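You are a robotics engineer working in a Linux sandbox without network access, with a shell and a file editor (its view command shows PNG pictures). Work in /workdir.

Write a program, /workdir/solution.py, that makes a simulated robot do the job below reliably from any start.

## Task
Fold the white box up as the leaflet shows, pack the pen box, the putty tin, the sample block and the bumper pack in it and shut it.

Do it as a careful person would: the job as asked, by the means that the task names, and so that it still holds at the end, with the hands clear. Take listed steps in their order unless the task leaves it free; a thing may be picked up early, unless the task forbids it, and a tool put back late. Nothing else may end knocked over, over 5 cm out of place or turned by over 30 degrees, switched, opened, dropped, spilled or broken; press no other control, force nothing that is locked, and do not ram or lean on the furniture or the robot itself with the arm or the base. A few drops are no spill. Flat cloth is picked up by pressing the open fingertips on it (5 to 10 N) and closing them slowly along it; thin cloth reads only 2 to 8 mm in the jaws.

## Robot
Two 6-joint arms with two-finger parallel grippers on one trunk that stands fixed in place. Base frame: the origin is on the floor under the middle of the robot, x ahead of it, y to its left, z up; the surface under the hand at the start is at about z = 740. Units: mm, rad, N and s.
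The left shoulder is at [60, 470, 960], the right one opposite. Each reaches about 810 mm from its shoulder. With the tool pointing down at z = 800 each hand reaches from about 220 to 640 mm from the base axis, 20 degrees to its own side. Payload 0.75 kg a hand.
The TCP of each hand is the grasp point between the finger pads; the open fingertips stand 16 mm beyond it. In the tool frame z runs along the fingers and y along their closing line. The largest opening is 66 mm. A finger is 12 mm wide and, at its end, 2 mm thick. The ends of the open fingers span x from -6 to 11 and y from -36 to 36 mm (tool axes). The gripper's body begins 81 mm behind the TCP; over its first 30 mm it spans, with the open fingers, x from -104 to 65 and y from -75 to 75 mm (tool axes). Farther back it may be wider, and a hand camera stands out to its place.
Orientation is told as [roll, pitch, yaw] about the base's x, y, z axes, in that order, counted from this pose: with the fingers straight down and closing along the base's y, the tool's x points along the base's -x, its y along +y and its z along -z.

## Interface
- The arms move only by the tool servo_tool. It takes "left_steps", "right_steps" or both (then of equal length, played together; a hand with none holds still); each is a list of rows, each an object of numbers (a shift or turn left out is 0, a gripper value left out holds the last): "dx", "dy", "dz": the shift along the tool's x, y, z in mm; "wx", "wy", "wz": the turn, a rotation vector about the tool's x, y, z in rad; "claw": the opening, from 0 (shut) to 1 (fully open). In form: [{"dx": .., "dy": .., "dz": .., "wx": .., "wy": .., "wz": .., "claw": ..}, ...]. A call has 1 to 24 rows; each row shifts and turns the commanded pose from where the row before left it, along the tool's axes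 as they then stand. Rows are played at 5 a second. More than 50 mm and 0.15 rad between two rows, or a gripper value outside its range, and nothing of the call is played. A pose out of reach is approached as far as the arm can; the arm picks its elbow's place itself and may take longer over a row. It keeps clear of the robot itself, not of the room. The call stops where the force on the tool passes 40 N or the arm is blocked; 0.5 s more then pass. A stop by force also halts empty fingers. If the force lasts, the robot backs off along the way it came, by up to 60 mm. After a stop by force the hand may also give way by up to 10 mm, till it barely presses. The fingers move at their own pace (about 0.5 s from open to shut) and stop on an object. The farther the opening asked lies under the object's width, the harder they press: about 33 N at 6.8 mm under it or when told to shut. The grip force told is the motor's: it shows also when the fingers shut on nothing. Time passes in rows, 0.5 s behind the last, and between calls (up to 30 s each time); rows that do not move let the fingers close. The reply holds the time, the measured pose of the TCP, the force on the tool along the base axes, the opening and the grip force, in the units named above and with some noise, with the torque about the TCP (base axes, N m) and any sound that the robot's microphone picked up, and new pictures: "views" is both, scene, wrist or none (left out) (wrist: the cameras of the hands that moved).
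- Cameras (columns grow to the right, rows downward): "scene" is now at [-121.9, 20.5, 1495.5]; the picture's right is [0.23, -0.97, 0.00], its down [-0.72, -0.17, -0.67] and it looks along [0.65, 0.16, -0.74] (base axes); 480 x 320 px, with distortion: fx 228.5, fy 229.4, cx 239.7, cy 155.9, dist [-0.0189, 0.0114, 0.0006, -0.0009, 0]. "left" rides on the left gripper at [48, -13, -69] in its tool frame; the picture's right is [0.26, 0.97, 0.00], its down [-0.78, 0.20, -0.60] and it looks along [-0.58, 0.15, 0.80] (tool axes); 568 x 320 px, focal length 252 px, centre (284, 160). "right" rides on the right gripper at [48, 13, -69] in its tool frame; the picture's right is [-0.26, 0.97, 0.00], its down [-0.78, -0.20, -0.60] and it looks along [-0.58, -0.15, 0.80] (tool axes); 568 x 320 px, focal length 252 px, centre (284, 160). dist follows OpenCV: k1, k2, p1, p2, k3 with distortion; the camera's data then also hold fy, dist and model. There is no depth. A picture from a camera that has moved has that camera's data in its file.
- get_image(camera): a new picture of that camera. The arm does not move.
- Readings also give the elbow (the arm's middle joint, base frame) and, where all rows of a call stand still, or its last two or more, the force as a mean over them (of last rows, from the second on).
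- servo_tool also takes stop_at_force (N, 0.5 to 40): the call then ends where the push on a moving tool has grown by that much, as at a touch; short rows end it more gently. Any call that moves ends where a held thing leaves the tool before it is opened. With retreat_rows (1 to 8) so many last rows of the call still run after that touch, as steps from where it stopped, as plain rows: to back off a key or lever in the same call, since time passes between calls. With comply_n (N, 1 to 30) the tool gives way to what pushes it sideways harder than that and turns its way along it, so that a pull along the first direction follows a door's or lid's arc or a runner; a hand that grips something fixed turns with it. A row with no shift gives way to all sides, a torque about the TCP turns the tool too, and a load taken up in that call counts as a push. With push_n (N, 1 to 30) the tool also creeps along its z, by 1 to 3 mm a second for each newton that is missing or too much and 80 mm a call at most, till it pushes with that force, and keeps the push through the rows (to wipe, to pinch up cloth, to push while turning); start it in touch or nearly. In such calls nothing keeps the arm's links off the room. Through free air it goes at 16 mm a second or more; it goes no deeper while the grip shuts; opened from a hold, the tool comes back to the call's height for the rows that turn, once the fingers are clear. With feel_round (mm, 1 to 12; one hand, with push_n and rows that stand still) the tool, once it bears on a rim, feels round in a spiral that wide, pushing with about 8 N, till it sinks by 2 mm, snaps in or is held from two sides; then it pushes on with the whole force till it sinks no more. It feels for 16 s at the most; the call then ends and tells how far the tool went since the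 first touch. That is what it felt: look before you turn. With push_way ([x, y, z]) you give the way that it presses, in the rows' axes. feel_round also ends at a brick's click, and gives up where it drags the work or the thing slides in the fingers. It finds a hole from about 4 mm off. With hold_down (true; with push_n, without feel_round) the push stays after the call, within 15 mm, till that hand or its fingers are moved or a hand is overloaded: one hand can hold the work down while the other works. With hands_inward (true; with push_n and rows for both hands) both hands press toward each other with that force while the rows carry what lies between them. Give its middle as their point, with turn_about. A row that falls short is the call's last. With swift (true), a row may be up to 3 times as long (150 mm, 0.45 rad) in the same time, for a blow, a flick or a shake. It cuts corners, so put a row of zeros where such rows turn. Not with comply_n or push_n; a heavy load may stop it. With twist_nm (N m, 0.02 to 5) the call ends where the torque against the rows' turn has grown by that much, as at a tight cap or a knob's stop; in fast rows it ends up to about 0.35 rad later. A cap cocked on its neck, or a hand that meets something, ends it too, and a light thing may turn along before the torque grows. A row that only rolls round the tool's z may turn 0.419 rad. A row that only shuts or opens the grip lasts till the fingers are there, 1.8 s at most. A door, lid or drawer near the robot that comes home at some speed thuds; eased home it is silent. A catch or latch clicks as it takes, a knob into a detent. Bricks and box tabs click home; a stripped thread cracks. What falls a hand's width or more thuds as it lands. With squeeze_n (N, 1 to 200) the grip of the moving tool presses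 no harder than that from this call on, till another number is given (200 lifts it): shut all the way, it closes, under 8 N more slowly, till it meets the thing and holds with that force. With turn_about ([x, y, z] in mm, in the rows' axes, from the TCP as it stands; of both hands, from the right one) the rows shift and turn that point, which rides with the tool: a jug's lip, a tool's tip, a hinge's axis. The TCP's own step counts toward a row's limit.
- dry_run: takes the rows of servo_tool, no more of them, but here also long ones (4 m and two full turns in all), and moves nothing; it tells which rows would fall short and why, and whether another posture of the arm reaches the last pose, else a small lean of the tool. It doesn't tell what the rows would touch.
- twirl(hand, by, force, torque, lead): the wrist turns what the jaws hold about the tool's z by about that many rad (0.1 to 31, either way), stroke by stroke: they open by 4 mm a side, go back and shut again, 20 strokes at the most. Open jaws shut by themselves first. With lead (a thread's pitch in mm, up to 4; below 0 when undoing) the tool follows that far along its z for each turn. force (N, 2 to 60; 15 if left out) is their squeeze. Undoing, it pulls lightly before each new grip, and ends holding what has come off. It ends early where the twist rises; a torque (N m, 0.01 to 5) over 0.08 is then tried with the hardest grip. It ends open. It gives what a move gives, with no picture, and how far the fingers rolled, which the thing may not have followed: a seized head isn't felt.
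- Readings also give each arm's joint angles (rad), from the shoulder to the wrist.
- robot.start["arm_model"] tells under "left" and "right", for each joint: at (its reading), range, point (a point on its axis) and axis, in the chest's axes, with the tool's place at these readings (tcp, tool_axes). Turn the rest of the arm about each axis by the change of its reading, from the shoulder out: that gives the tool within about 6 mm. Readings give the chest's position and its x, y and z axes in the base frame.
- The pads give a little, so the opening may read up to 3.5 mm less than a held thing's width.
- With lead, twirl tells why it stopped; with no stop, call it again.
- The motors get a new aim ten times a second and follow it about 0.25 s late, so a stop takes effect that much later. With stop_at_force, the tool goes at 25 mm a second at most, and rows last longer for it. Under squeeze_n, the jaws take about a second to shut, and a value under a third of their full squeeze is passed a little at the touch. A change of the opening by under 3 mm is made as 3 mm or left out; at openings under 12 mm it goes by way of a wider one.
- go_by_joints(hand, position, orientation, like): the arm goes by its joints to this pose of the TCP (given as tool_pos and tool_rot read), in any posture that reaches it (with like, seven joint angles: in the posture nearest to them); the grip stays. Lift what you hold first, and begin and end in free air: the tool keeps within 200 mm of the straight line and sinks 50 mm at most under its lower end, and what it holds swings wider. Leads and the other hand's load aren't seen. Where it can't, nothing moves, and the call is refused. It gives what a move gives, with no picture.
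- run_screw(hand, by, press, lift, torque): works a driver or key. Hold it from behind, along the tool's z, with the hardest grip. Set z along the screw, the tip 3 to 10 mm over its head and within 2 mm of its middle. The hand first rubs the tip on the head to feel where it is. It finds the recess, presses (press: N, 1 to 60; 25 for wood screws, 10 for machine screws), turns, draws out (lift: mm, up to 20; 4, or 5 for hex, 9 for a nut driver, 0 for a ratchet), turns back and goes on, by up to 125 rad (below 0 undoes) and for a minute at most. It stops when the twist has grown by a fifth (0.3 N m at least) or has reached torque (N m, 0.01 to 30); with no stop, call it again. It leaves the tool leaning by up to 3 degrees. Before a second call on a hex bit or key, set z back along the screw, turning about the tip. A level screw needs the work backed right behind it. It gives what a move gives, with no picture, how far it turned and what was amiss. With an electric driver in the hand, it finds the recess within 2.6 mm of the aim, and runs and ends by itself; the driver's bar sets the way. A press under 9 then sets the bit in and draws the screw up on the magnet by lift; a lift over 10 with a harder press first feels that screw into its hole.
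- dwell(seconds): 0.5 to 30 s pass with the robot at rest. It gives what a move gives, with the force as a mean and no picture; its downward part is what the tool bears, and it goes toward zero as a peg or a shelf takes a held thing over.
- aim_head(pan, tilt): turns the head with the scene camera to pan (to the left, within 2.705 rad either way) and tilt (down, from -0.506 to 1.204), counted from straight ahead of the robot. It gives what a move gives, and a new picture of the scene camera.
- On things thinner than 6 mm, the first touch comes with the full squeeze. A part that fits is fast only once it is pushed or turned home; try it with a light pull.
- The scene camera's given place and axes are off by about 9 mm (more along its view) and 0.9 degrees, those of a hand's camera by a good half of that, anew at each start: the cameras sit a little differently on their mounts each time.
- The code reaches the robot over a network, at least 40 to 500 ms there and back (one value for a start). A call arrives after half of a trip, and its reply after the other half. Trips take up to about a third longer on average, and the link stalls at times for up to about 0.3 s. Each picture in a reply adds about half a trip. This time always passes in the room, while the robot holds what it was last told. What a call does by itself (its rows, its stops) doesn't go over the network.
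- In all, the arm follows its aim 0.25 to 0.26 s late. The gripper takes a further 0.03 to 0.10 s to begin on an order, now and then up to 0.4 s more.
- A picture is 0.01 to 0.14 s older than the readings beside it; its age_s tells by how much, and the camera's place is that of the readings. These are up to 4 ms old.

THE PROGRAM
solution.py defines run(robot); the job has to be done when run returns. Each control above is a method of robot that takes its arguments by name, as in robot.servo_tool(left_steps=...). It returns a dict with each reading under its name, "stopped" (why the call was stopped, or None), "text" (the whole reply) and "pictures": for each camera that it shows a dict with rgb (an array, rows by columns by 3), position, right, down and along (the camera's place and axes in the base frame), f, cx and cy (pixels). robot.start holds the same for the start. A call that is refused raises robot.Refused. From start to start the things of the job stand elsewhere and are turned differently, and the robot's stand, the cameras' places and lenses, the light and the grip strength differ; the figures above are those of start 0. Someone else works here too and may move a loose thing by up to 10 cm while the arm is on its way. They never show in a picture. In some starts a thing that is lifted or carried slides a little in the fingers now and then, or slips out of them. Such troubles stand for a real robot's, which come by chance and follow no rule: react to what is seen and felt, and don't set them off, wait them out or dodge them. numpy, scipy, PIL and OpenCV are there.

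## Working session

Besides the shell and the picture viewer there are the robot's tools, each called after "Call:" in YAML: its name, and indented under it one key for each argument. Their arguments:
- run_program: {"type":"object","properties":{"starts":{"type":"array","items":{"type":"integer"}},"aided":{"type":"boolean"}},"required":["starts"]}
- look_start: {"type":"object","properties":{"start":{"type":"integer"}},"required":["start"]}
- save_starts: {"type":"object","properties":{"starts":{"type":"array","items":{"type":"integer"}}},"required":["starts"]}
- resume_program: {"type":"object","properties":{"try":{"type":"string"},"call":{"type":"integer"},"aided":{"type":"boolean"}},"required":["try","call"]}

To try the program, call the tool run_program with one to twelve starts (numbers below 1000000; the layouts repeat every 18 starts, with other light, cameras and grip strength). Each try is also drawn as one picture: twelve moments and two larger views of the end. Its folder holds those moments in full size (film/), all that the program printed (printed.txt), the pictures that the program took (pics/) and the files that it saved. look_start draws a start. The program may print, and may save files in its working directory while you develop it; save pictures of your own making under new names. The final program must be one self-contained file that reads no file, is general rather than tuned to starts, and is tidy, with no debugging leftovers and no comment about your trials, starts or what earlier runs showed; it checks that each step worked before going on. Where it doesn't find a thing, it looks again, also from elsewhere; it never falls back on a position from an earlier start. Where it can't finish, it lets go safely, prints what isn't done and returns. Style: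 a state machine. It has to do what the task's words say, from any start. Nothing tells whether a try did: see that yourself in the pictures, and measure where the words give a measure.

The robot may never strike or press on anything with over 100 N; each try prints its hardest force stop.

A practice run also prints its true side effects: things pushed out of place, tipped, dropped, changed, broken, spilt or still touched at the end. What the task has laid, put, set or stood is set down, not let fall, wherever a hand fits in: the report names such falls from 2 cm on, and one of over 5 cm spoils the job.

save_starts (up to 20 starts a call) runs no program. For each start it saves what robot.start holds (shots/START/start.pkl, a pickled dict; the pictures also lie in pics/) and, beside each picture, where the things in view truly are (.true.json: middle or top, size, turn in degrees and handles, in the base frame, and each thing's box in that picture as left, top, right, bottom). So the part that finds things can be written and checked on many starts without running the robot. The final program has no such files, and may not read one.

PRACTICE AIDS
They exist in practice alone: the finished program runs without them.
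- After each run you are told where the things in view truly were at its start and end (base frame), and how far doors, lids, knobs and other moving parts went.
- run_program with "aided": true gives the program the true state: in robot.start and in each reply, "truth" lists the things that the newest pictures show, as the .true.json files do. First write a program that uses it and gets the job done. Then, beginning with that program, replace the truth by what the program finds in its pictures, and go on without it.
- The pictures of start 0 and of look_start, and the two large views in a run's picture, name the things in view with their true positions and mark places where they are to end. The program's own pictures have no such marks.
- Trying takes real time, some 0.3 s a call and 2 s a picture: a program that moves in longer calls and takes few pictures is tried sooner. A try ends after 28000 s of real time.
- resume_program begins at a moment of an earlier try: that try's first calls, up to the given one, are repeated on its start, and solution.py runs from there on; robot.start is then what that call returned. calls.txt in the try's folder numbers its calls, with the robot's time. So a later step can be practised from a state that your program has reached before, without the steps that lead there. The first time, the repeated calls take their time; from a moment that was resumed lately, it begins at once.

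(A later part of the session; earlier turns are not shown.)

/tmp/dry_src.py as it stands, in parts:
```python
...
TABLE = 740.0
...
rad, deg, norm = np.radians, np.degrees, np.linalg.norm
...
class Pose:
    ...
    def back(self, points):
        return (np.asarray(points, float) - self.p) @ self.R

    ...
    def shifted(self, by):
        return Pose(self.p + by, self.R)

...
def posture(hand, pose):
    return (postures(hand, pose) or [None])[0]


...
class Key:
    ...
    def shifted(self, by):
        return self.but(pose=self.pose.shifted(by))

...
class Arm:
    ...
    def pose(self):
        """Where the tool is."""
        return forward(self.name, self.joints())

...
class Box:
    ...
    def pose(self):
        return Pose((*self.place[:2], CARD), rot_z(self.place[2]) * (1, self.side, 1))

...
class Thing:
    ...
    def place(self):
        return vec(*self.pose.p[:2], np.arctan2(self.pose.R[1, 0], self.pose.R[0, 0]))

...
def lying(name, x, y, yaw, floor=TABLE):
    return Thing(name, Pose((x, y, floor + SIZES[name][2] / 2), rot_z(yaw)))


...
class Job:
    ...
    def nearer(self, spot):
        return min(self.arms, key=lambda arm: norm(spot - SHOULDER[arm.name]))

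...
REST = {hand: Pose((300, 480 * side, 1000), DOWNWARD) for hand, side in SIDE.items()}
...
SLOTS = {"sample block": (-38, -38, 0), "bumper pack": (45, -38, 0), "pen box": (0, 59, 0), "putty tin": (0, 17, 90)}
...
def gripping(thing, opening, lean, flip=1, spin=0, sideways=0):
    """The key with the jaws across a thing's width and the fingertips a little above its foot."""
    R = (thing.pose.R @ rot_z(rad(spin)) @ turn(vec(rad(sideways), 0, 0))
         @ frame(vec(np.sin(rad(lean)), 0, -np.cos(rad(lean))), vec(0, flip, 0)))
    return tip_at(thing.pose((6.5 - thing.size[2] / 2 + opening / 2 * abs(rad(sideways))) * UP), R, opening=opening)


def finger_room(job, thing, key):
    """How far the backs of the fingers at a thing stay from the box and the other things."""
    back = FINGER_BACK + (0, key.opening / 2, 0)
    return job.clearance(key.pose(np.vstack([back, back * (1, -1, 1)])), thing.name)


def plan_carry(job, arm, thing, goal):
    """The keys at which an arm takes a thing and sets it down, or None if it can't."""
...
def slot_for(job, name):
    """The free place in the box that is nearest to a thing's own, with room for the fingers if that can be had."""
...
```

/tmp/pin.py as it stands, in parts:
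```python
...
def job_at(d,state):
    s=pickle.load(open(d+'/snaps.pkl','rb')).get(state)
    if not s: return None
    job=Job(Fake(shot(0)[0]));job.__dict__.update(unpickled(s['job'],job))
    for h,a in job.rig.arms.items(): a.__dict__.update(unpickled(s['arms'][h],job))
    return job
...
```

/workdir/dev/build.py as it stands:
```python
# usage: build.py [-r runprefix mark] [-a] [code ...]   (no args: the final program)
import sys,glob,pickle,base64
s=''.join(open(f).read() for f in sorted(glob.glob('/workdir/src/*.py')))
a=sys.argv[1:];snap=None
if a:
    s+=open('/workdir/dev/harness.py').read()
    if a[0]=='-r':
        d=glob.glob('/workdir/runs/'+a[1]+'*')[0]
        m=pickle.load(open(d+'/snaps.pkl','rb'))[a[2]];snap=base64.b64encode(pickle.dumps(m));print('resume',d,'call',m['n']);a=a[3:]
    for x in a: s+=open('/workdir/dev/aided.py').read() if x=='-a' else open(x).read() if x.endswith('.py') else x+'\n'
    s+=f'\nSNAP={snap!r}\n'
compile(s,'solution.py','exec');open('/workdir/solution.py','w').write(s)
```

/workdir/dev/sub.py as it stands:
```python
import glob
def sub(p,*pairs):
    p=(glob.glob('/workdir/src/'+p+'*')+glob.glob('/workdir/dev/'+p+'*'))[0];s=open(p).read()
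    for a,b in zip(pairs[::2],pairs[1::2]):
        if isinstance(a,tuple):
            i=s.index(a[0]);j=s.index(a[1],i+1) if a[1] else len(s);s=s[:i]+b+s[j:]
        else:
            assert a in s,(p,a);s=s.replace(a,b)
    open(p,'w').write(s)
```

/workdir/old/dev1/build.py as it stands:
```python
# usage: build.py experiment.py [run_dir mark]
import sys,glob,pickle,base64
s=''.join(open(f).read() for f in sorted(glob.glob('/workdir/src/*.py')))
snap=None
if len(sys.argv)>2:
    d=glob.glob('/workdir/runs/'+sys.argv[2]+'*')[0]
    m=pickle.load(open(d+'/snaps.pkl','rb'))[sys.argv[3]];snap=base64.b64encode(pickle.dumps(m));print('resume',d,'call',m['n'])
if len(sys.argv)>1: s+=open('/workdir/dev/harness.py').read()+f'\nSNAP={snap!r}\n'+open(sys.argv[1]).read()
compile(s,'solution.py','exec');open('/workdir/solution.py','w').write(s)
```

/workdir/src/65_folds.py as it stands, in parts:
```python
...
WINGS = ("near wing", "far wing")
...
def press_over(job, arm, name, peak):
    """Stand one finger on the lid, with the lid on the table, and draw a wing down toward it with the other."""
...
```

```bash
cd /workdir; cat src/30_box.py src/35_things.py src/44_finding.py src/50_planning.py
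```

```text
# ---------------------------------------------------------------- the box

CARD = 741.2


def mirrored(half):
    return half + [(-x, y) for x, y in half[::-1]]


def box_panels():
    """Each panel's parent, crease point, crease axis and outline on the flat blank (y toward the lid)."""
    panels = {
        "base": (None, (91.5, 0), (0, 1), mirrored([(91.5, -96.5), (91.5, 96.5)])),
        "front": ("base", (0, -96.5), (-1, 0), mirrored([(93.8, -145.6), (93.8, -96.5)])),
        "rim": ("front", (0, -145.6), (-1, 0), mirrored([(89.3, -152.3), (89.3, -145.6)])),
        "inner": ("rim", (0, -152.3), (-1, 0), mirrored([(86.8, -197.6), (89.3, -152.3)])),
        "back": ("base", (0, 96.5), (1, 0), mirrored([(90.7, 96.5), (90.7, 145.8)])),
        "lid": ("back", (0, 145.8), (1, 0), mirrored([(87.3, 145.8), (87.3, 328.4)])),
        "flap": ("lid", (0, 328.4), (1, 0), mirrored([(82.2, 328.4), (71, 369)])),
    }
    for s, which in ((1, "far "), (-1, "near ")):
        def sided(points):
            return [(s * x, y) for x, y in points[::s]]
        side = which + "side"
        panels[side] = ("base", (s * 91.5, 0), (0, -s), sided([(91.5, -93), (141, -93), (141, 93), (91.5, 93)]))
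        panels[which + "front ear"] = (side, (s * 117, -93), (-1, 0), sided(
            [(95.3, -93), (95.3, -151.5), (129, -151.5), (139, -132), (139, -93)]))
        panels[which + "back ear"] = (side, (s * 117, 93), (1, 0), sided(
            [(93.5, 93), (139, 93), (138.5, 128.3), (127.8, 148.4), (93.5, 148.4)]))
        panels[which + "wing"] = ("lid", (s * 87.5, 237), (0, -s), sided(
            [(87.5, 150.8), (97, 154), (107, 163), (117, 177), (126.6, 196.4), (126.5, 305.7), (87.5, 321)]))
    return {name: (parent, vec(*pivot, 0), vec(*axis, 0), np.array([(x, y, 0.0) for x, y in outline]))
            for name, (parent, pivot, axis, outline) in panels.items()}


PANELS = box_panels()


class Box:
    """Where the box lies, whether its lid is to the left (side 1) or right (-1), and its creases' angles in degrees."""

    def __init__(self, place, side, angles=None):
        self.place, self.side = np.array(place, float), side
        self.angles = dict.fromkeys(PANELS, 0.0)
        self.angles.update(angles or {})

    def pose(self):
        return Pose((*self.place[:2], CARD), rot_z(self.place[2]) * (1, self.side, 1))

    def folded(self, angles):
        return Box(self.place, self.side, {**self.angles, **angles})

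    def moved(self, place):
        return Box(place, self.side, self.angles)

    def frames(self):
        """For each panel, the motion that takes the flat blank's points to where they are."""
        frames = {}
        for name, (parent, pivot, axis, _) in PANELS.items():
            frames[name] = (frames[parent] if parent else self.pose()) @ about(pivot, axis * rad(self.angles[name]))
        return frames

    def crease(self, name):
        """Axes on a panel's crease: x toward its parent, y along the crease, z off the parent's inner face."""
        parent, pivot, axis, _ = PANELS[name]
        return self.frames()[parent] @ Pose(pivot, frame(UP, axis))


def card_distance(frames, points):
    """How far points are from the nearest panel."""
    least = np.full(len(points), 1e3)
    for name, placing in frames.items():
        local = placing.back(points)
        least = np.minimum(least, np.hypot(local[:, 2], np.minimum(inside_by(PANELS[name][3], local), 0)))
    return least


def inside_by(outline, points):
    """How far points lie within a convex outline that runs anticlockwise; negative outside."""
    along = unit(np.roll(outline, -1, 0) - outline)[:, :2]
    inward = along[:, ::-1] * (-1, 1)
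    return (points[..., :2] @ inward.T - (outline[:, :2] * inward).sum(1)).min(-1)


def card_edges():
    """Points along the panels' edges: panel, place, direction, and the free width beside each (none at a crease)."""
    runs = []
    for name, (_, _, _, outline) in PANELS.items():
        runs += [(name, a, b, None) for a, b in zip(outline, np.roll(outline, -1, 0))]
    for x in (-69, 32.5):
        runs += [("base", vec(x, -86, 0), vec(x + 36.5, -86, 0), 4.5),
                 ("base", vec(x + 36.5, -90.5, 0), vec(x, -90.5, 0), 4.5)]
    found = []
    for name, a, b, gap in runs:
        along = unit(b - a)
        count = max(1, round(norm(b - a) / 5))
        for i in range(count):
            point = a + (b - a) * (i + 0.5) / count
            if point[1] < -197 and 34 < abs(point[0]) < 68:
                point[1] = -200.4
            beside = point + np.outer(np.arange(0.7, 30), np.cross(along, UP))
            covered = np.any([inside_by(panel[3], beside) > -0.2 for panel in PANELS.values()], 0)
            found.append((name, point, along, gap or (float(covered.argmax()) if covered.any() else 99.0)))
    return [np.array(column) for column in zip(*found)]


EDGE_PANEL, EDGE_POINT, EDGE_ALONG, EDGE_FREE = card_edges()
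EDGES_OF = {name: np.flatnonzero(EDGE_PANEL == name) for name in PANELS}


def placed(frames, flat=EDGE_POINT):
    """Where points that belong to the edges are."""
    points = np.empty_like(flat)
    for name, rows in EDGES_OF.items():
        points[..., rows, :] = frames[name](flat[..., rows, :])
    return points


# ---------------------------------------------------------------- the things

SIZES = {"sample block": vec(75, 45, 19), "bumper pack": vec(60, 40, 20),
         "pen box": vec(115, 20, 20), "putty tin": vec(50, 50, 20)}


class Thing:
    """One of the things to pack. Its pose is that of its middle, with x along its length."""

    def __init__(self, name, pose):
        self.name, self.pose, self.size = name, pose, SIZES[name]
        self.round = name == "putty tin"

    def place(self):
        return vec(*self.pose.p[:2], np.arctan2(self.pose.R[1, 0], self.pose.R[0, 0]))

    def distance(self, points):
        return norm(np.maximum(abs(self.pose.back(points)) - self.size / 2, 0), axis=-1)

    def rim(self, level=1.0):
        """Points round its top (level 1) or its foot (level -1), anticlockwise."""
        if self.round:
            flat = np.array([(np.cos(a), np.sin(a)) for a in rad(np.arange(0, 360, 15))])
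        else:
            flat = vec((1, 1), (-1, 1), (-1, -1), (1, -1))
        return self.pose(np.column_stack([flat, np.full(len(flat), level)]) * self.size / 2)

    def balls(self):
        length, width, _ = self.size
        return np.array([(*self.pose((x, 0, 0)), 0.7 * width) for x in np.linspace(-1, 1, 5) * (length - width) / 2])


def lying(name, x, y, yaw, floor=TABLE):
    return Thing(name, Pose((x, y, floor + SIZES[name][2] / 2), rot_z(yaw)))


# ---------------------------------------------------------------- finding the things and the leaflet

TABLE_TOP = np.array([(x, y, TABLE) for x in range(170, 840, 6) for y in range(-700, 701, 6)
                      if np.hypot(x - 60, abs(y) - 470) < 780])    # as far as the arms reach


def ramp(value, low, high):
    return np.clip((value - low) / (high - low), 0, 1)


TINTS = {    # how strongly a colour is that of each thing, from its red, blue and light as against the table's wood
    "sample block": lambda red, blue, light: 3 * ramp(red + 0.45 * blue, -0.02, -0.17) * ramp(blue, 0.3, 0.2),
    "bumper pack": lambda red, blue, light: (3 * ramp(red, 0.06, 0.26) * ramp(red + 0.36 * blue, -0.01, 0.03)
                                             * ramp(blue, -0.05, -0.2)),
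    "putty tin": lambda red, blue, light: 3 * ramp(blue, -0.08, -0.5) * ramp(red + 0.42 * blue, 0.03, -0.02),
    "pen box": lambda red, blue, light: (6 * ramp(blue - red, 0.18, 0.78) * ramp(blue, 0.05, 0.18)
                                         + 3 * ramp(light, -0.5, -1.3) * ramp(blue, -0.1, 0.03)),
    "paper": lambda red, blue, light: ramp(blue, 0.05, 0.13) * ramp(light, -0.7, -0.45),
}


def tint(view, name):
    logs = np.log(view.smooth + 8)
    colours = np.dstack([logs[..., 0] - logs[..., 1], logs[..., 2] - logs[..., 1], logs[..., 1]])
    table = sample(colours, view.project(TABLE_TOP))
    table = table[table[:, 2] > np.log(0.5 * view.bright + 8)]
    wood = np.median(table[table[:, 1] <= np.median(table[:, 1])], 0) if len(table) else 0
    return np.float32(TINTS[name](*np.moveaxis(colours - wood, 2, 0)))


def laid_at(places, points):
    """Points of a thing, for each of many places (x, y, yaw) of it."""
    x, y, yaw = places.T[..., None]
    u, v, z = np.moveaxis(points, -1, 0)
    return np.stack([x + u * np.cos(yaw) - v * np.sin(yaw), y + u * np.sin(yaw) + v * np.cos(yaw), z + 0 * x], -1)


def climb(score, places):
    """Keep the best of some places and scatter new ones round them, ever more finely. Returns the best."""
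    chance = np.random.default_rng(0)
    for scatter in (6, 4, 3, 2, 1.2, 0.7, 0.4):
        scores = np.hstack([score(some, scatter) for some in np.array_split(places, len(places) // 4000 + 1)])
        best = places[np.argsort(-scores)[:15]]
        places = np.vstack([best, *(best + scatter * chance.normal(size=(30, *best.shape)) * (0.7, 0.7, 0.02))])
    return best[0]


def find_box(view, *boxes):
    """The box by its pale shape, or None. It is folded like one of these, and turned roughly as that is."""
    paper = (2 * tint(view, "paper") - 1) * view.open

    def fit(box):
        upright = box.moved((0, 0, 0)).frames()
        inner, outer = (EDGE_POINT + by * np.cross(EDGE_ALONG, UP) for by in (-5, 18))
        border = in_sight(view.camera.p, box.frames(), 2 * placed(box.frames(), outer) - view.camera.p)
        inside = np.vstack([placed(upright, inner)[border][::3], placed(upright, inner)[~border][::12]])
        outside = placed(upright, outer)[border][::3]

        def score(places, _):
            within, beyond = (sample(paper, view.project(laid_at(places, points))) for points in (inside, outside))
            return within.mean(1) - beyond.mean(1)

        places = itertools.product(range(240, 620, 15), range(-250, 251, 15), box.place[2] + rad(range(-60, 61, 5)))
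        place = climb(score, np.array(list(places)))
        return score(place[None], 0)[0], box.moved(place)

    score, box = max(map(fit, boxes), key=lambda pair: pair[0])
    return box if score > 0.7 else None


def cover(view, box):
    """How many more pale pixels than others the box's shape covers."""
    shape = np.zeros(view.open.shape, np.uint8)
    for name, placing in box.frames().items():
        cv2.fillConvexPoly(shape, np.int32(view.project(placing(PANELS[name][3])).round()), 1)
    return (shape * view.open * (2 * tint(view, "paper") - 1)).sum()


def find_blank(view):
    return find_box(view, *(Box((430, 0, 0), side) for side in (1, -1)))


def find_leaflet(view):
    """The middle of the standing leaflet's foot, with x pointing behind it; or None."""
    paper = tint(view, "paper")
    foot = np.array([(0, y, TABLE) for y in np.linspace(-185, 185, 18)])
    sides = np.array([(0.15 * z, y, TABLE + z) for y in (-185, 185) for z in range(30, 270, 40)])
    inside, outside = np.vstack([foot + 7 * UP, sides]), np.vstack([foot - (7, 0, 0), sides * (1, 1.2, 1)])

    def score(places, _):
        inner, outer = (view.project(laid_at(places, points)) for points in (inside, outside))
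        return (sample(view.open, outer) * (sample(paper, inner) - sample(paper, outer))).mean(1)

    places = itertools.product(range(520, 900, 10), range(-300, 301, 30), rad(range(-24, 25, 4)))
    place = climb(score, np.array(list(places)))
    return Pose((*place[:2], TABLE), rot_z(place[2])) if score(place[None], 0)[0] > 0.4 else None


def find_thing(view, name, last=None, within=0):
    """A thing, by its colour and by the edges all round its outline; or None.

    It is sought all over the table, or within some way of where it last was. If that is 0, a part of it will do."""
    floor = last.rim(-1)[0, 2] if last else TABLE
    colour, model, in_place = tint(view, name), lying(name, 0, 0, 0, floor), last and not within
    corners = model.rim()
    parts = [0.5] if model.round else np.linspace(0.12, 0.88, 8)
    sides = np.roll(corners, -1, 0) - corners
    rim = np.vstack([corners + part * sides for part in parts])
    outward = np.tile(np.cross(unit(sides), UP), (len(parts), 1))
    clutter = np.float32(view.value < 0.4 * view.bright) * (view.open / 6 if view.arm else 1)

    def contrast(places, margin):
        top, normals = laid_at(places, rim), laid_at(places * (0, 0, 1), outward)
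        rays = view.camera.p - top
        outline = top - model.size[2] * UP * ((normals * rays).sum(2, keepdims=True) > 0)
        label = top - 3.6 * normals if model.round else outline
        margin = np.maximum(margin, 1.3 * norm(rays, axis=2, keepdims=True) / view.focal[0])
        inner, outer, around = (view.project(label + by * normals) for by in (-margin, margin, 22))
        shown = sample(view.open, inner) * sample(view.open, outer)
        step = np.tanh(sample(colour, inner) - sample(colour, outer))
        if view.arm:    # from close by the edges are sharp, while glare may take the colour away
            shades = [sample(view.shades, view.project(outline + by * margin * normals)) for by in (-1, 1, 3)]
            across, beyond = norm(np.diff(shades, axis=0), axis=3)
            step = 0.35 * step + 0.65 * np.tanh(10 * np.maximum(across - beyond - 0.02, 0))
        return (shown * step - sample(clutter, around)).mean(1), shown.mean(1)

    def score(places, margin):
        strength, shown = contrast(places, margin)
        if in_place:
            return strength - 0.9 * shown - norm((places - last.place()) * (1, 1, 30), axis=1) / 200
        return strength

    spots = TABLE_TOP[norm(TABLE_TOP - last.pose.p, axis=1) < within] if last else TABLE_TOP
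    places = [last.place()] if last else []
    if len(spots):
        spots = spots[sample(cv2.dilate(colour, np.ones((5, 5))) * view.open, view.project(spots + 17 * UP)) > 0.5]
        places += [(x, y, rad(yaw)) for x, y, _ in spots for yaw in range(0, 1 if model.round else 180, 15)]
    if not places:
        return None
    place = climb(score, np.array(places))
    (strength,), (shown,) = contrast(place[None], 1.5)
    return lying(name, *place, floor) if shown > (0.25 if in_place else 0.65) and strength > 0.57 * shown else None


# ---------------------------------------------------------------- keeping clear

HAND_BALLS = np.array([(0, y, -93, 21) for y in (-58, -30, 0, 30, 58)] + [
    (0, 0, -130, 34), (0, 0, -170, 34), (0, 0, -200, 40), (-83, 0, -114, 31), (-48, 0, -120, 20), (52, 0, -74, 20)],
    float)
FINGER_BALLS = np.array([(3.8, 1, 11, 4), (3, 4, 2, 6.5), (2, 7, -10, 11), (1, 11, -28, 16), (0, 12, -55, 20)])
FINGERS = 2 * len(FINGER_BALLS)
FINGER_BACK = np.array([(3.8 - 3 * up + across * (5 + 11 * up), 0.7 + 17.5 * up, 15.9 - 41 * up)
                        for up in np.linspace(0, 1.2, 9) for across in (-1, 0, 1)])
DECK_FRONT, DECK_TOP = 165.0, 840.0


def arm_balls(arm, q, opening):
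    """Balls that cover an arm and its load, fingers first: their middles and radii."""
    elbow, wrist, tool = links(arm.name, q)
    finger = FINGER_BALLS + (0, opening / 2, 0, 0)
    balls = np.vstack([finger, finger * (1, -1, 1, 1), HAND_BALLS] + ([arm.load.balls()] if arm.load else []))
    return np.vstack([tool(balls[:, :3]), np.linspace(wrist, elbow, 7)[1:]]), np.r_[balls[:, 3], [38.0] * 6]


class Obstacles:
    """What an arm must keep off: table, deck, leaflet, the other arm, the box and the things."""

    def __init__(self, arm, opening, other, box, leaflet, things):
        self.arm, self.opening, self.leaflet, self.things = arm, opening, leaflet, things
        self.other = arm_balls(other, other.q, other.jaws)
        self.frames = box.frames() if box else {}

    def gaps(self, q, opening=None, folded=None):
        """Each ball's distance from the table, from the box and the things, and from all the rest."""
        middles, radii = arm_balls(self.arm, q, self.opening if opening is None else opening)
        rest = (norm(middles[:, None] - self.other[0], axis=2) - self.other[1]).min(1)
        rest = np.minimum(rest, np.maximum(middles[:, 0] - DECK_FRONT, middles[:, 2] - DECK_TOP))
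        if self.leaflet:
            local = self.leaflet.back(middles)
            beside = np.maximum(abs(local[:, 1]) - 210, local[:, 2] - 320)
            rest = np.minimum(rest, np.maximum(0.15 * local[:, 2] - local[:, 0], beside))
        work = card_distance(folded.frames() if folded else self.frames, middles)
        for thing in self.things:
            work = np.minimum(work, thing.distance(middles))
        return middles[:, 2] - TABLE - radii, work - radii, rest - radii

    def room(self, q):
        table, work, rest = self.gaps(q)
        return min(table.min() - 20, work.min(), rest.min())

    def ease(self, keys, least=0.0):
        """How well the arm can pass through these keys: 1 with room to spare, under 0 not at all."""
        worst, before = 1.0 if keys else -9.0, None
        for key in keys:
            q = posture(self.arm.name, key.pose)
            if not in_range(q) or (before is not None and abs(q - before).max() > 1.5):
                return -9.0
            table, work, rest = self.gaps(q, key.opening, key.box)
            worst = min(worst, (q[2] - 0.4) / 0.35, (q[4] - 0.12) / 0.25, (2.97 - abs(q[5])) / 0.3,
                        (JOINT_HIGH - q).min() / 0.1, rest.min() / 25,
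                        table[FINGERS:].min() / 20, (work[FINGERS:].min() + 3) / 15)
            before = q
            if worst < least:
                break
        return worst

    def easiest(self, stroke, choices, least=0.0):
        """Of a stroke's options, the first that is easy, else the easiest; with its ease."""
        best = (least, None)
        for option in itertools.product(*choices):
            ease = self.ease(stroke(*option), best[0])
            if ease > best[0] + 0.02:
                best = (ease, option)
            if ease >= 1:
                break
        return best

    def route(self, goal, start=None):
        """A clear joint path to a posture: direct if it can be, else by way of one or two others."""
        arm = self.arm
        start = arm.q if start is None else start
        ends = [(forward(arm.name, q).p, self.room(q)) for q in (start, goal)]

        def leg(a, b):
            path = arm.swing(b, a)
            for q in np.linspace(a, b, 2 * len(path) + 1)[1:]:
                place = forward(arm.name, q).p
                if self.room(q) < min([18.0] + [room - 1 + 0.15 * norm(place - p) for p, room in ends]):
                    return None
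            return path

        direct = leg(start, goal)
        if direct:
            return direct
        chance = np.random.default_rng(0)
        outs, ins = [], []
        for attempt in range(300):
            scatter = min(1.0, attempt / 60)
            part = (0, 1, 0.5)[attempt % 3] if attempt < 18 else chance.uniform()
            via = (start + part * (goal - start) + scatter * chance.normal(size=6) * (0.3, 0.2, 0.3, 0.4, 0.3, 0.4)
                   - vec(0, 0.08 + 0.07 * (attempt // 3 % 6), 0, 0, 0, 0))
            if not in_range(via):
                continue
            out, into = leg(start, via), leg(via, goal)
            if out and into:
                return out + into
            for other, rest in (ins if out else outs if into else [])[-4:]:
                link = leg(via, other) if out else leg(other, via)
                if link:
                    return out + link + rest if out else rest + link + into
            if out or into:
                (outs if out else ins).append((via, out or into))
        raise Trouble(f"no clear way for the {arm.name} arm")


def survey_postures(arm, box, obstacles):
    """Postures from which the hand's camera sees the flat blank so that its pictures tell the arm's errors."""
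    chance = np.random.default_rng(1)
    points, along = box.pose()(EDGE_POINT[EDGE_FREE > 9]), EDGE_ALONG[EDGE_FREE > 9] @ box.pose().R.T
    mount, known, chosen = camera_mount(arm.name), np.eye(14), []

    def camera(q, errors):
        return forward(arm.name, q + arm.offsets(q, errors)) @ mount @ nudge(errors[8:])

    def information(q):
        eye = camera(q, np.zeros(14))
        local = eye.back(points)
        u, v = (local[:, :2] / np.maximum(local[:, 2:], 1)).T
        seen = (abs(u) < 1.0) & (abs(v) < 0.55) & ((v < -0.25) | (abs(u) < 0.25))
        if seen.sum() < 50:
            return np.zeros((14, 14))
        normals = unit(np.cross(local[seen], along[seen] @ eye.R))
        J = np.hstack([normals, np.cross(local[seen], normals)]) * 250 / norm(local[seen], axis=1)[:, None]
        steps = [eye.inverse() @ camera(q, errors) for errors in np.diag(ARM_ERRORS)]
        K = np.array([np.r_[step.p, step.R[2, 1], step.R[0, 2], step.R[1, 0]] for step in steps]).T
        doubt = np.linalg.inv(0.3 * J.T @ J + 1e-6 * np.eye(6)) + np.diag([0.3] * 3 + [4e-6] * 3)
        return K.T @ np.linalg.solve(doubt, K)

    for roll in (0, 52, 97, 137, 23, -52, -97, -137):
        candidates = []
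        for _ in range(1500):
            place = box.pose()(chance.uniform((-170, -260, 65), (140, 380, 170)))
            R = leaning(arm.name, place, *chance.uniform((-17, -34, roll - 17), (46, 34, roll + 17)))
            q = posture(arm.name, Pose(place, R))
            if (in_range(q) and q[4] > 0.35 and abs(q[3]) < 1.3 and q[2] > 0.5 and place[0] > DECK_FRONT + 110
                    and obstacles.room(q) > 30):
                candidates.append((q, information(q)))
                if len(candidates) == 50:
                    break
        if candidates:
            q, gained = max(candidates, key=lambda c: np.linalg.slogdet(known + c[1])[1])
            known = known + gained
            chosen.append(q)
    return chosen


def viewpoint(arm, spot, obstacles, distance, avoid=()):
    """The nearest posture from which the hand's camera looks down on a spot, past the other arm."""
    mount, ray, found = camera_mount(arm.name), unit(vec(0, -0.17, 1)), []
    middles, radii = obstacles.other
    for out, sideways, roll in itertools.product((-20, -8, 4, 16), (-20, 0, 20), range(-135, 136, 45)):
        R = leaning(arm.name, spot, out, sideways, roll)
        way = R @ mount.R @ ray
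        q = posture(arm.name, Pose(spot - distance * way - R @ mount.p, R))
        if way[2] < -0.7 and in_range(q) and q[2] > 0.5 and q[4] > 0.3:
            nearest = spot - way * np.clip((spot - middles) @ way, 0, distance)[:, None]
            sight = (norm(middles - nearest, axis=1) - radii).min()
            alike = sum(max(0.0, 1.5 - norm(q - other)) for other in avoid)
            found.append((norm((q - arm.q) * (2, 2, 1, 0.5, 0.5, 0.4)) + max(0.0, 70 - sight) / 25 + 3 * alike, q))
    for _, q in sorted(found, key=lambda pair: pair[0]):
        if obstacles.room(q) > 25:
            return q
    if distance > 380:
        raise Trouble(f"the {arm.name} hand has no place to look from")
    return viewpoint(arm, spot, obstacles, distance + 50, avoid)
```

```bash
cd /workdir; cat /tmp/pin.py | head -30; for d in runs/107* runs/112*; do grep '^==== pack' $d/log.txt | head -1 | grep -o -E 'nw=[0-9]+ fw=[0-9]+'; done | tr '\n' ';'
```

```text
exec(open('/workdir/dev/off.py').read())
import re
def job_at(d,state):
    s=pickle.load(open(d+'/snaps.pkl','rb')).get(state)
    if not s: return None
    job=Job(Fake(shot(0)[0]));job.__dict__.update(unpickled(s['job'],job))
    for h,a in job.rig.arms.items(): a.__dict__.update(unpickled(s['arms'][h],job))
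    return job
if __name__=='__main__' and len(sys.argv)>1:
  for d in sorted(glob.glob('/workdir/runs/10[37]*')):
    job=job_at(d,'raise_near_side')
    if not job: continue
    log=open(d+'/log.txt').read();m=re.search(r'best (.) pinning (\[.*?\]) \S+\n.*?[LR]\d+ \S+?,(\S+?),',log[log.index('==== raise_near'):],re.S)
    pin=job.rig.arms['left' if m[1]=='l' else 'right'];o=eval(m[2])
    al=re.search(r'[LR]\d+ 1\d\d,(-?\d+),\d+ e\S+ P0,0,-20',log[log.index('==== raise_near'):]);along=round(int(al[1])/30)*30
    t=re.search(r'ns=(\d+).*t(3[3-9]|4\d)\)',log[log.index('==== raise_near'):])
    k=pinning(job.box,along,*o)[0];q=posture(pin.name,k.pose)
    w=job.obstacles(pin).gaps(q,0,job.box.folded({'base':42,'far side':42,'back':13}))[1][FINGERS:]
    print(d[-11:],job.box.place[:2].round(),round(deg(job.box.place[2])),'leaf',job.leaflet.p[:2].round(),pin.name[0],along,o,t and t.groups(),'gap %.0f (%d)'%(w.min(),w.argmin()))
nw=96 fw=97;nw=95 fw=97;nw=93 fw=98;nw=93 fw=97;nw=92 fw=98;nw=93 fw=97;nw=94 fw=97;nw=95 fw=98;nw=93 fw=97;nw=92 fw=96;nw=94 fw=97;nw=94 fw=96;nw=93 fw=98;nw=93 fw=98;nw=92 fw=97;nw=93 fw=97;nw=94 fw=99;nw=92 fw=97;nw=95 fw=97;nw=94 fw=97;nw=93 fw=98;
```

```bash
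cd /workdir; rm -rf /tmp/src_bak5; cp -r src /tmp/src_bak5; cd dev; python3 - <<'E'
from sub import sub
sub('35_','''        return norm(np.maximum(abs(self.pose.back(points)) - self.size / 2, 0), axis=-1)
''','''        local = abs(self.pose.back(points))
        if self.round:
            local[..., 0], local[..., 1] = norm(local[..., :2], axis=-1), 0
        return norm(np.maximum(local - self.size / 2, 0), axis=-1)
''')
sub('75_','SLOTS = {"sample block": (-38, -38, 0), "bumper pack": (45, -38, 0), "pen box": (0, 59, 0), "putty tin": (0, 17, 90)}',
'SLOTS = {"pen box": (0, 61, 0), "putty tin": (3, 19, 90), "sample block": (-38, -38, 0), "bumper pack": (45, -38, 0)}')
sub('70_','''    for name in WINGS:
        if job.box.angles[name] < 84:
            press_over(job, arm, name, 160)''','''    for name, peak in zip(WINGS, (160, 156)):
        if job.box.angles[name] < 84:
            press_over(job, arm, name, peak)''')
E
cd ..; python3 dev/build.py "DEV.tries=4"; cat > /tmp/slots.py <<'E'
__name__='x'
exec(open('/tmp/pin.py').read())
import time
rng=np.random.default_rng(0)
for d in ['/workdir/runs/112_start59','/workdir/runs/112_start55']:
  for trial in range(8):
    job=job_at(d,'pack');out=[];t0=time.time()
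    for name in SLOTS:
        try: s=slot_for(job,name)
        except Trouble as e: out.append(str(e));break
        arm=job.nearer(job.things[name].pose.p)
        for a in job.arms: a.q=posture(a.name,REST[a.name].shifted(0))
        ok=bool(plan_carry(job,arm,job.things[name],s))
        room=min(finger_room(job,s,gripping(s,s.size[1]+8,l)) for l in (20,-20))
        out.append((name[:3],job.box.pose().back(s.pose.p)[:2].round().tolist(),round(deg(s.place()[2]-job.box.place[2])),round(room,1),ok))
        e=rng.normal(size=3)*(2.5,2.5,0.03)*(trial>0)
        job.things[name]=lying(name,*(s.place()+e),TABLE+3)
    print(out,round(time.time()-t0))
E
OMP_NUM_THREADS=1 python3 /tmp/slots.py | sed 's/np.float64//g'
```

```text
[('pen', [0.0, 61.0], 0, 11.6, True), ('put', [3.0, 19.0], 90, 12.1, True), ('sam', [-38.0, -38.0], 0, 5.5, True), ('bum', [45.0, -38.0], 0, 8.0, True)] 0
[('pen', [0.0, 61.0], 0, 11.6, True), ('put', [3.0, 19.0], 90, 10.1, True), ('sam', [-38.0, -38.0], 0, 5.1, True), ('bum', [45.0, -38.0], 0, 8.0, True)] 0
[('pen', [0.0, 61.0], 0, 11.6, True), ('put', [3.0, 19.0], 90, 11.4, True), ('sam', [-38.0, -38.0], 0, 5.0, True), ('bum', [45.0, -38.0], 0, 8.0, True)] 0
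[('pen', [0.0, 61.0], 0, 11.6, True), ('put', [3.0, 19.0], 90, 11.1, True), ('sam', [-38.0, -38.0], 0, 5.5, True), ('bum', [45.0, -38.0], 0, 6.9, True)] 0
[('pen', [0.0, 61.0], 0, 11.6, True), ('put', [3.0, 19.0], 90, 14.0, True), ('sam', [-38.0, -38.0], 0, 5.1, True), ('bum', [45.0, -38.0], 0, 8.0, True)] 0
[('pen', [0.0, 61.0], 0, 11.6, True), ('put', [3.0, 15.0], 90, 11.4, True), ('sam', [-38.0, -38.0], 0, 4.6, True), ('bum', [45.0, -38.0], 0, 8.0, True)] 0
[('pen', [0.0, 61.0], 0, 11.6, True), ('put', [3.0, 15.0], 90, 12.3, True), ('sam', [38.0, -38.0], 0, 4.1, True), ('bum', [-39.0, -38.0], 0, 3.8, True)] 1
[('pen', [0.0, 61.0], 0, 11.6, True), ('put', [3.0, 19.0], 90, 12.8, True), ('sam', [-38.0, -38.0], 0, 5.5, True), ('bum', [45.0, -38.0], 0, 7.4, True)] 0
[('pen', [-0.0, -49.0], 0, 4.7, True), ('put', [3.0, -7.0], 90, 12.1, True), ('sam', [-38.0, 46.0], 0, 0.3, True), ('bum', [45.0, 38.0], 0, 5.4, True)] 2
[('pen', [-0.0, -49.0], 0, 4.7, True), ('put', [3.0, -7.0], 90, 11.9, True), ('sam', [-38.0, 46.0], 0, 0.3, True), ('bum', [45.0, 38.0], 0, 5.0, True)] 2
[('pen', [-0.0, -49.0], 0, 4.7, True), ('put', [3.0, -7.0], 90, 13.5, True), ('sam', [-38.0, 46.0], 0, 0.3, True), ('bum', [45.0, 38.0], 0, 6.1, True)] 2
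[('pen', [-0.0, -49.0], 0, 4.7, True), ('put', [3.0, -11.0], 90, 11.5, True), ('sam', [-22.0, 50.0], 0, 2.6, True), ('bum', [45.0, 38.0], 0, 6.1, True)] 1
[('pen', [-0.0, -49.0], 0, 4.7, True), ('put', [-1.0, -7.0], 90, 9.4, True), ('sam', [-38.0, 46.0], 0, 0.3, True), ('bum', [45.0, 38.0], 0, 6.1, True)] 2
[('pen', [-0.0, -49.0], 0, 4.7, True), ('put', [3.0, -7.0], 90, 10.5, True), ('sam', [-38.0, 42.0], 0, 0.0, True), ('bum', [45.0, 38.0], 0, 6.1, True)] 1
[('pen', [-0.0, -49.0], 0, 4.7, True), ('put', [3.0, -7.0], 90, 12.9, True), ('sam', [-38.0, 42.0], 0, 0.3, True), ('bum', [45.0, 38.0], 0, 6.1, True)] 2
[('pen', [-0.0, -49.0], 0, 4.7, True), ('put', [3.0, -3.0], 90, 12.6, True), ('sam', [-38.0, 50.0], 0, 0.4, True), ('bum', [45.0, 46.0], 0, 0.3, True)] 2
```

```bash
cd /workdir/dev; python3 - <<'E'
from sub import sub
sub('75_','"pen box": (0, 61, 0), "putty tin": (3, 19, 90)','"pen box": (0, 59, 0), "putty tin": (9, 19, 90)',
'for gap, room in (6, 2.5), (2, 2.5), (2, 0):','for gap, room in (4, 2.5), (2, 1), (1, -3):')
E
cd ..; python3 dev/build.py "DEV.tries=4"; sed -i 's/range(8)/range(12)/' /tmp/slots.py; OMP_NUM_THREADS=1 python3 /tmp/slots.py | sed 's/np.float64//g; s/\.0//g; s/True/T/g'
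```

```text
[('pen', [-0, 59], 0, 10.2, T), ('put', [9, 19], 90, 10.3, T), ('sam', [-38, -38], 0, 5.5, T), ('bum', [45, -38], 0, 7.2, T)] 0
[('pen', [-0, 59], 0, 10.2, T), ('put', [9, 19], 90, 8.2, T), ('sam', [-38, -38], 0, 5.5, T), ('bum', [45, -38], 0, 7.3, T)] 0
[('pen', [-0, 59], 0, 10.2, T), ('put', [9, 19], 90, 9.6, T), ('sam', [-38, -38], 0, 5.5, T), ('bum', [45, -38], 0, 7.6, T)] 0
[('pen', [-0, 59], 0, 10.2, T), ('put', [9, 19], 90, 9.5, T), ('sam', [-38, -38], 0, 5.5, T), ('bum', [45, -38], 0, 2.9, T)] 0
[('pen', [-0, 59], 0, 10.2, T), ('put', [9, 19], 90, 12.7, T), ('sam', [-38, -38], 0, 5.5, T), ('bum', [45, -38], 0, 8, T)] 0
[('pen', [-0, 59], 0, 10.2, T), ('put', [9, 15], 90, 9.9, T), ('sam', [-38, -38], 0, 5.5, T), ('bum', [45, -38], 0, 6.3, T)] 0
[('pen', [-0, 59], 0, 10.2, T), ('put', [9, 15], 90, 10.8, T), ('sam', [-38, -38], 0, 5.2, T), ('bum', [45, -38], 0, 6.3, T)] 0
[('pen', [-0, 59], 0, 10.2, T), ('put', [9, 19], 90, 11.3, T), ('sam', [-38, -38], 0, 5.5, T), ('bum', [45, -38], 0, 4.1, T)] 0
[('pen', [-0, 59], 0, 10.2, T), ('put', [9, 15], 90, 10.8, T), ('sam', [-38, -38], 0, 5.5, T), ('bum', [45, -38], 0, 7.5, T)] 0
[('pen', [-0, 59], 0, 10.2, T), ('put', [9, 19], 90, 10.4, T), ('sam', [-38, -38], 0, 5.5, T), ('bum', [45, -38], 0, 7, T)] 0
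[('pen', [-0, 59], 0, 10.2, T), ('put', [9, 19], 90, 12.1, T), ('sam', [-38, -38], 0, 5.5, T), ('bum', [45, -38], 0, 8, T)] 0
[('pen', [-0, 59], 0, 10.2, T), ('put', [9, 19], 90, 13, T), ('sam', [-38, -38], 0, 5.5, T), ('bum', [45, -38], 0, 7.9, T)] 0
[('pen', [-0, -51], 0, 2.7, T), ('put', [9, -11], 90, 10.3, T), ('sam', [-22, 50], 0, 2.6, T), ('bum', [45, 42], 90, 0, T)] 1
[('pen', [-0, -51], 0, 2.7, T), ('put', [9, -11], 90, 8.7, T), ('sam', [-22, 50], 0, 2.6, T), ('bum', [45, 38], 90, 0.3, T)] 1
[('pen', [-0, -51], 0, 2.7, T), ('put', [9, -11], 90, 11.5, T), ('sam', [-38, 38], 0, 3.1, T), ('bum', [45, 38], 0, 3.7, T)] 0
[('pen', [-0, -51], 0, 2.7, T), ('put', [9, -7], 90, 11, T), ('sam', [-42, 38], 90, 1.9, T), ('bum', [21, 54], 0, 2.5, T)] 1
[('pen', [-0, -51], 0, 2.7, T), ('put', [9, -11], 90, 10, T), ('sam', [-22, 50], 0, 2.6, T), ('bum', [53, 42], 90, 0.3, T)] 1
[('pen', [-0, -51], 0, 2.7, T), ('put', [9, -7], 90, 12.7, T), ('sam', [-38, 46], 0, 0.3, T), ('bum', [45, 42], 0, 2.3, T)] 2
[('pen', [-0, -51], 0, 2.7, T), ('put', [9, -7], 90, 11.5, T), ('sam', [-22, 50], 0, 2.6, T), ('bum', [45, 50], 0, 0.1, T)] 1
[('pen', [-0, -51], 0, 2.7, T), ('put', [9, -7], 90, 10.6, T), ('sam', [-22, 50], 0, 1.8, T), ('bum', [45, 38], 0, 4.7, T)] 2
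[('pen', [-0, -51], 0, 2.7, T), ('put', [9, -11], 90, 9, T), ('sam', [-38, 38], 0, 3.1, T), ('bum', [45, 38], 0, 6.1, T)] 0
[('pen', [-0, -51], 0, 2.7, T), ('put', [9, -7], 90, 11.2, T), ('sam', [-22, 50], 0, 1.1, T), ('bum', [45, 42], 0, 0.9, T)] 2
[('pen', [-0, -51], 0, 2.7, T), ('put', [9, -11], 90, 11.2, T), ('sam', [-22, 50], 0, 1.3, T), ('bum', [49, 42], 90, 0, T)] 2
[('pen', [-0, -51], 0, 2.7, T), ('put', [9, -7], 90, 10.5, T), ('sam', [-22, 50], 0, 2.6, T), ('bum', [49, 42], 90, 1, T)] 1
```

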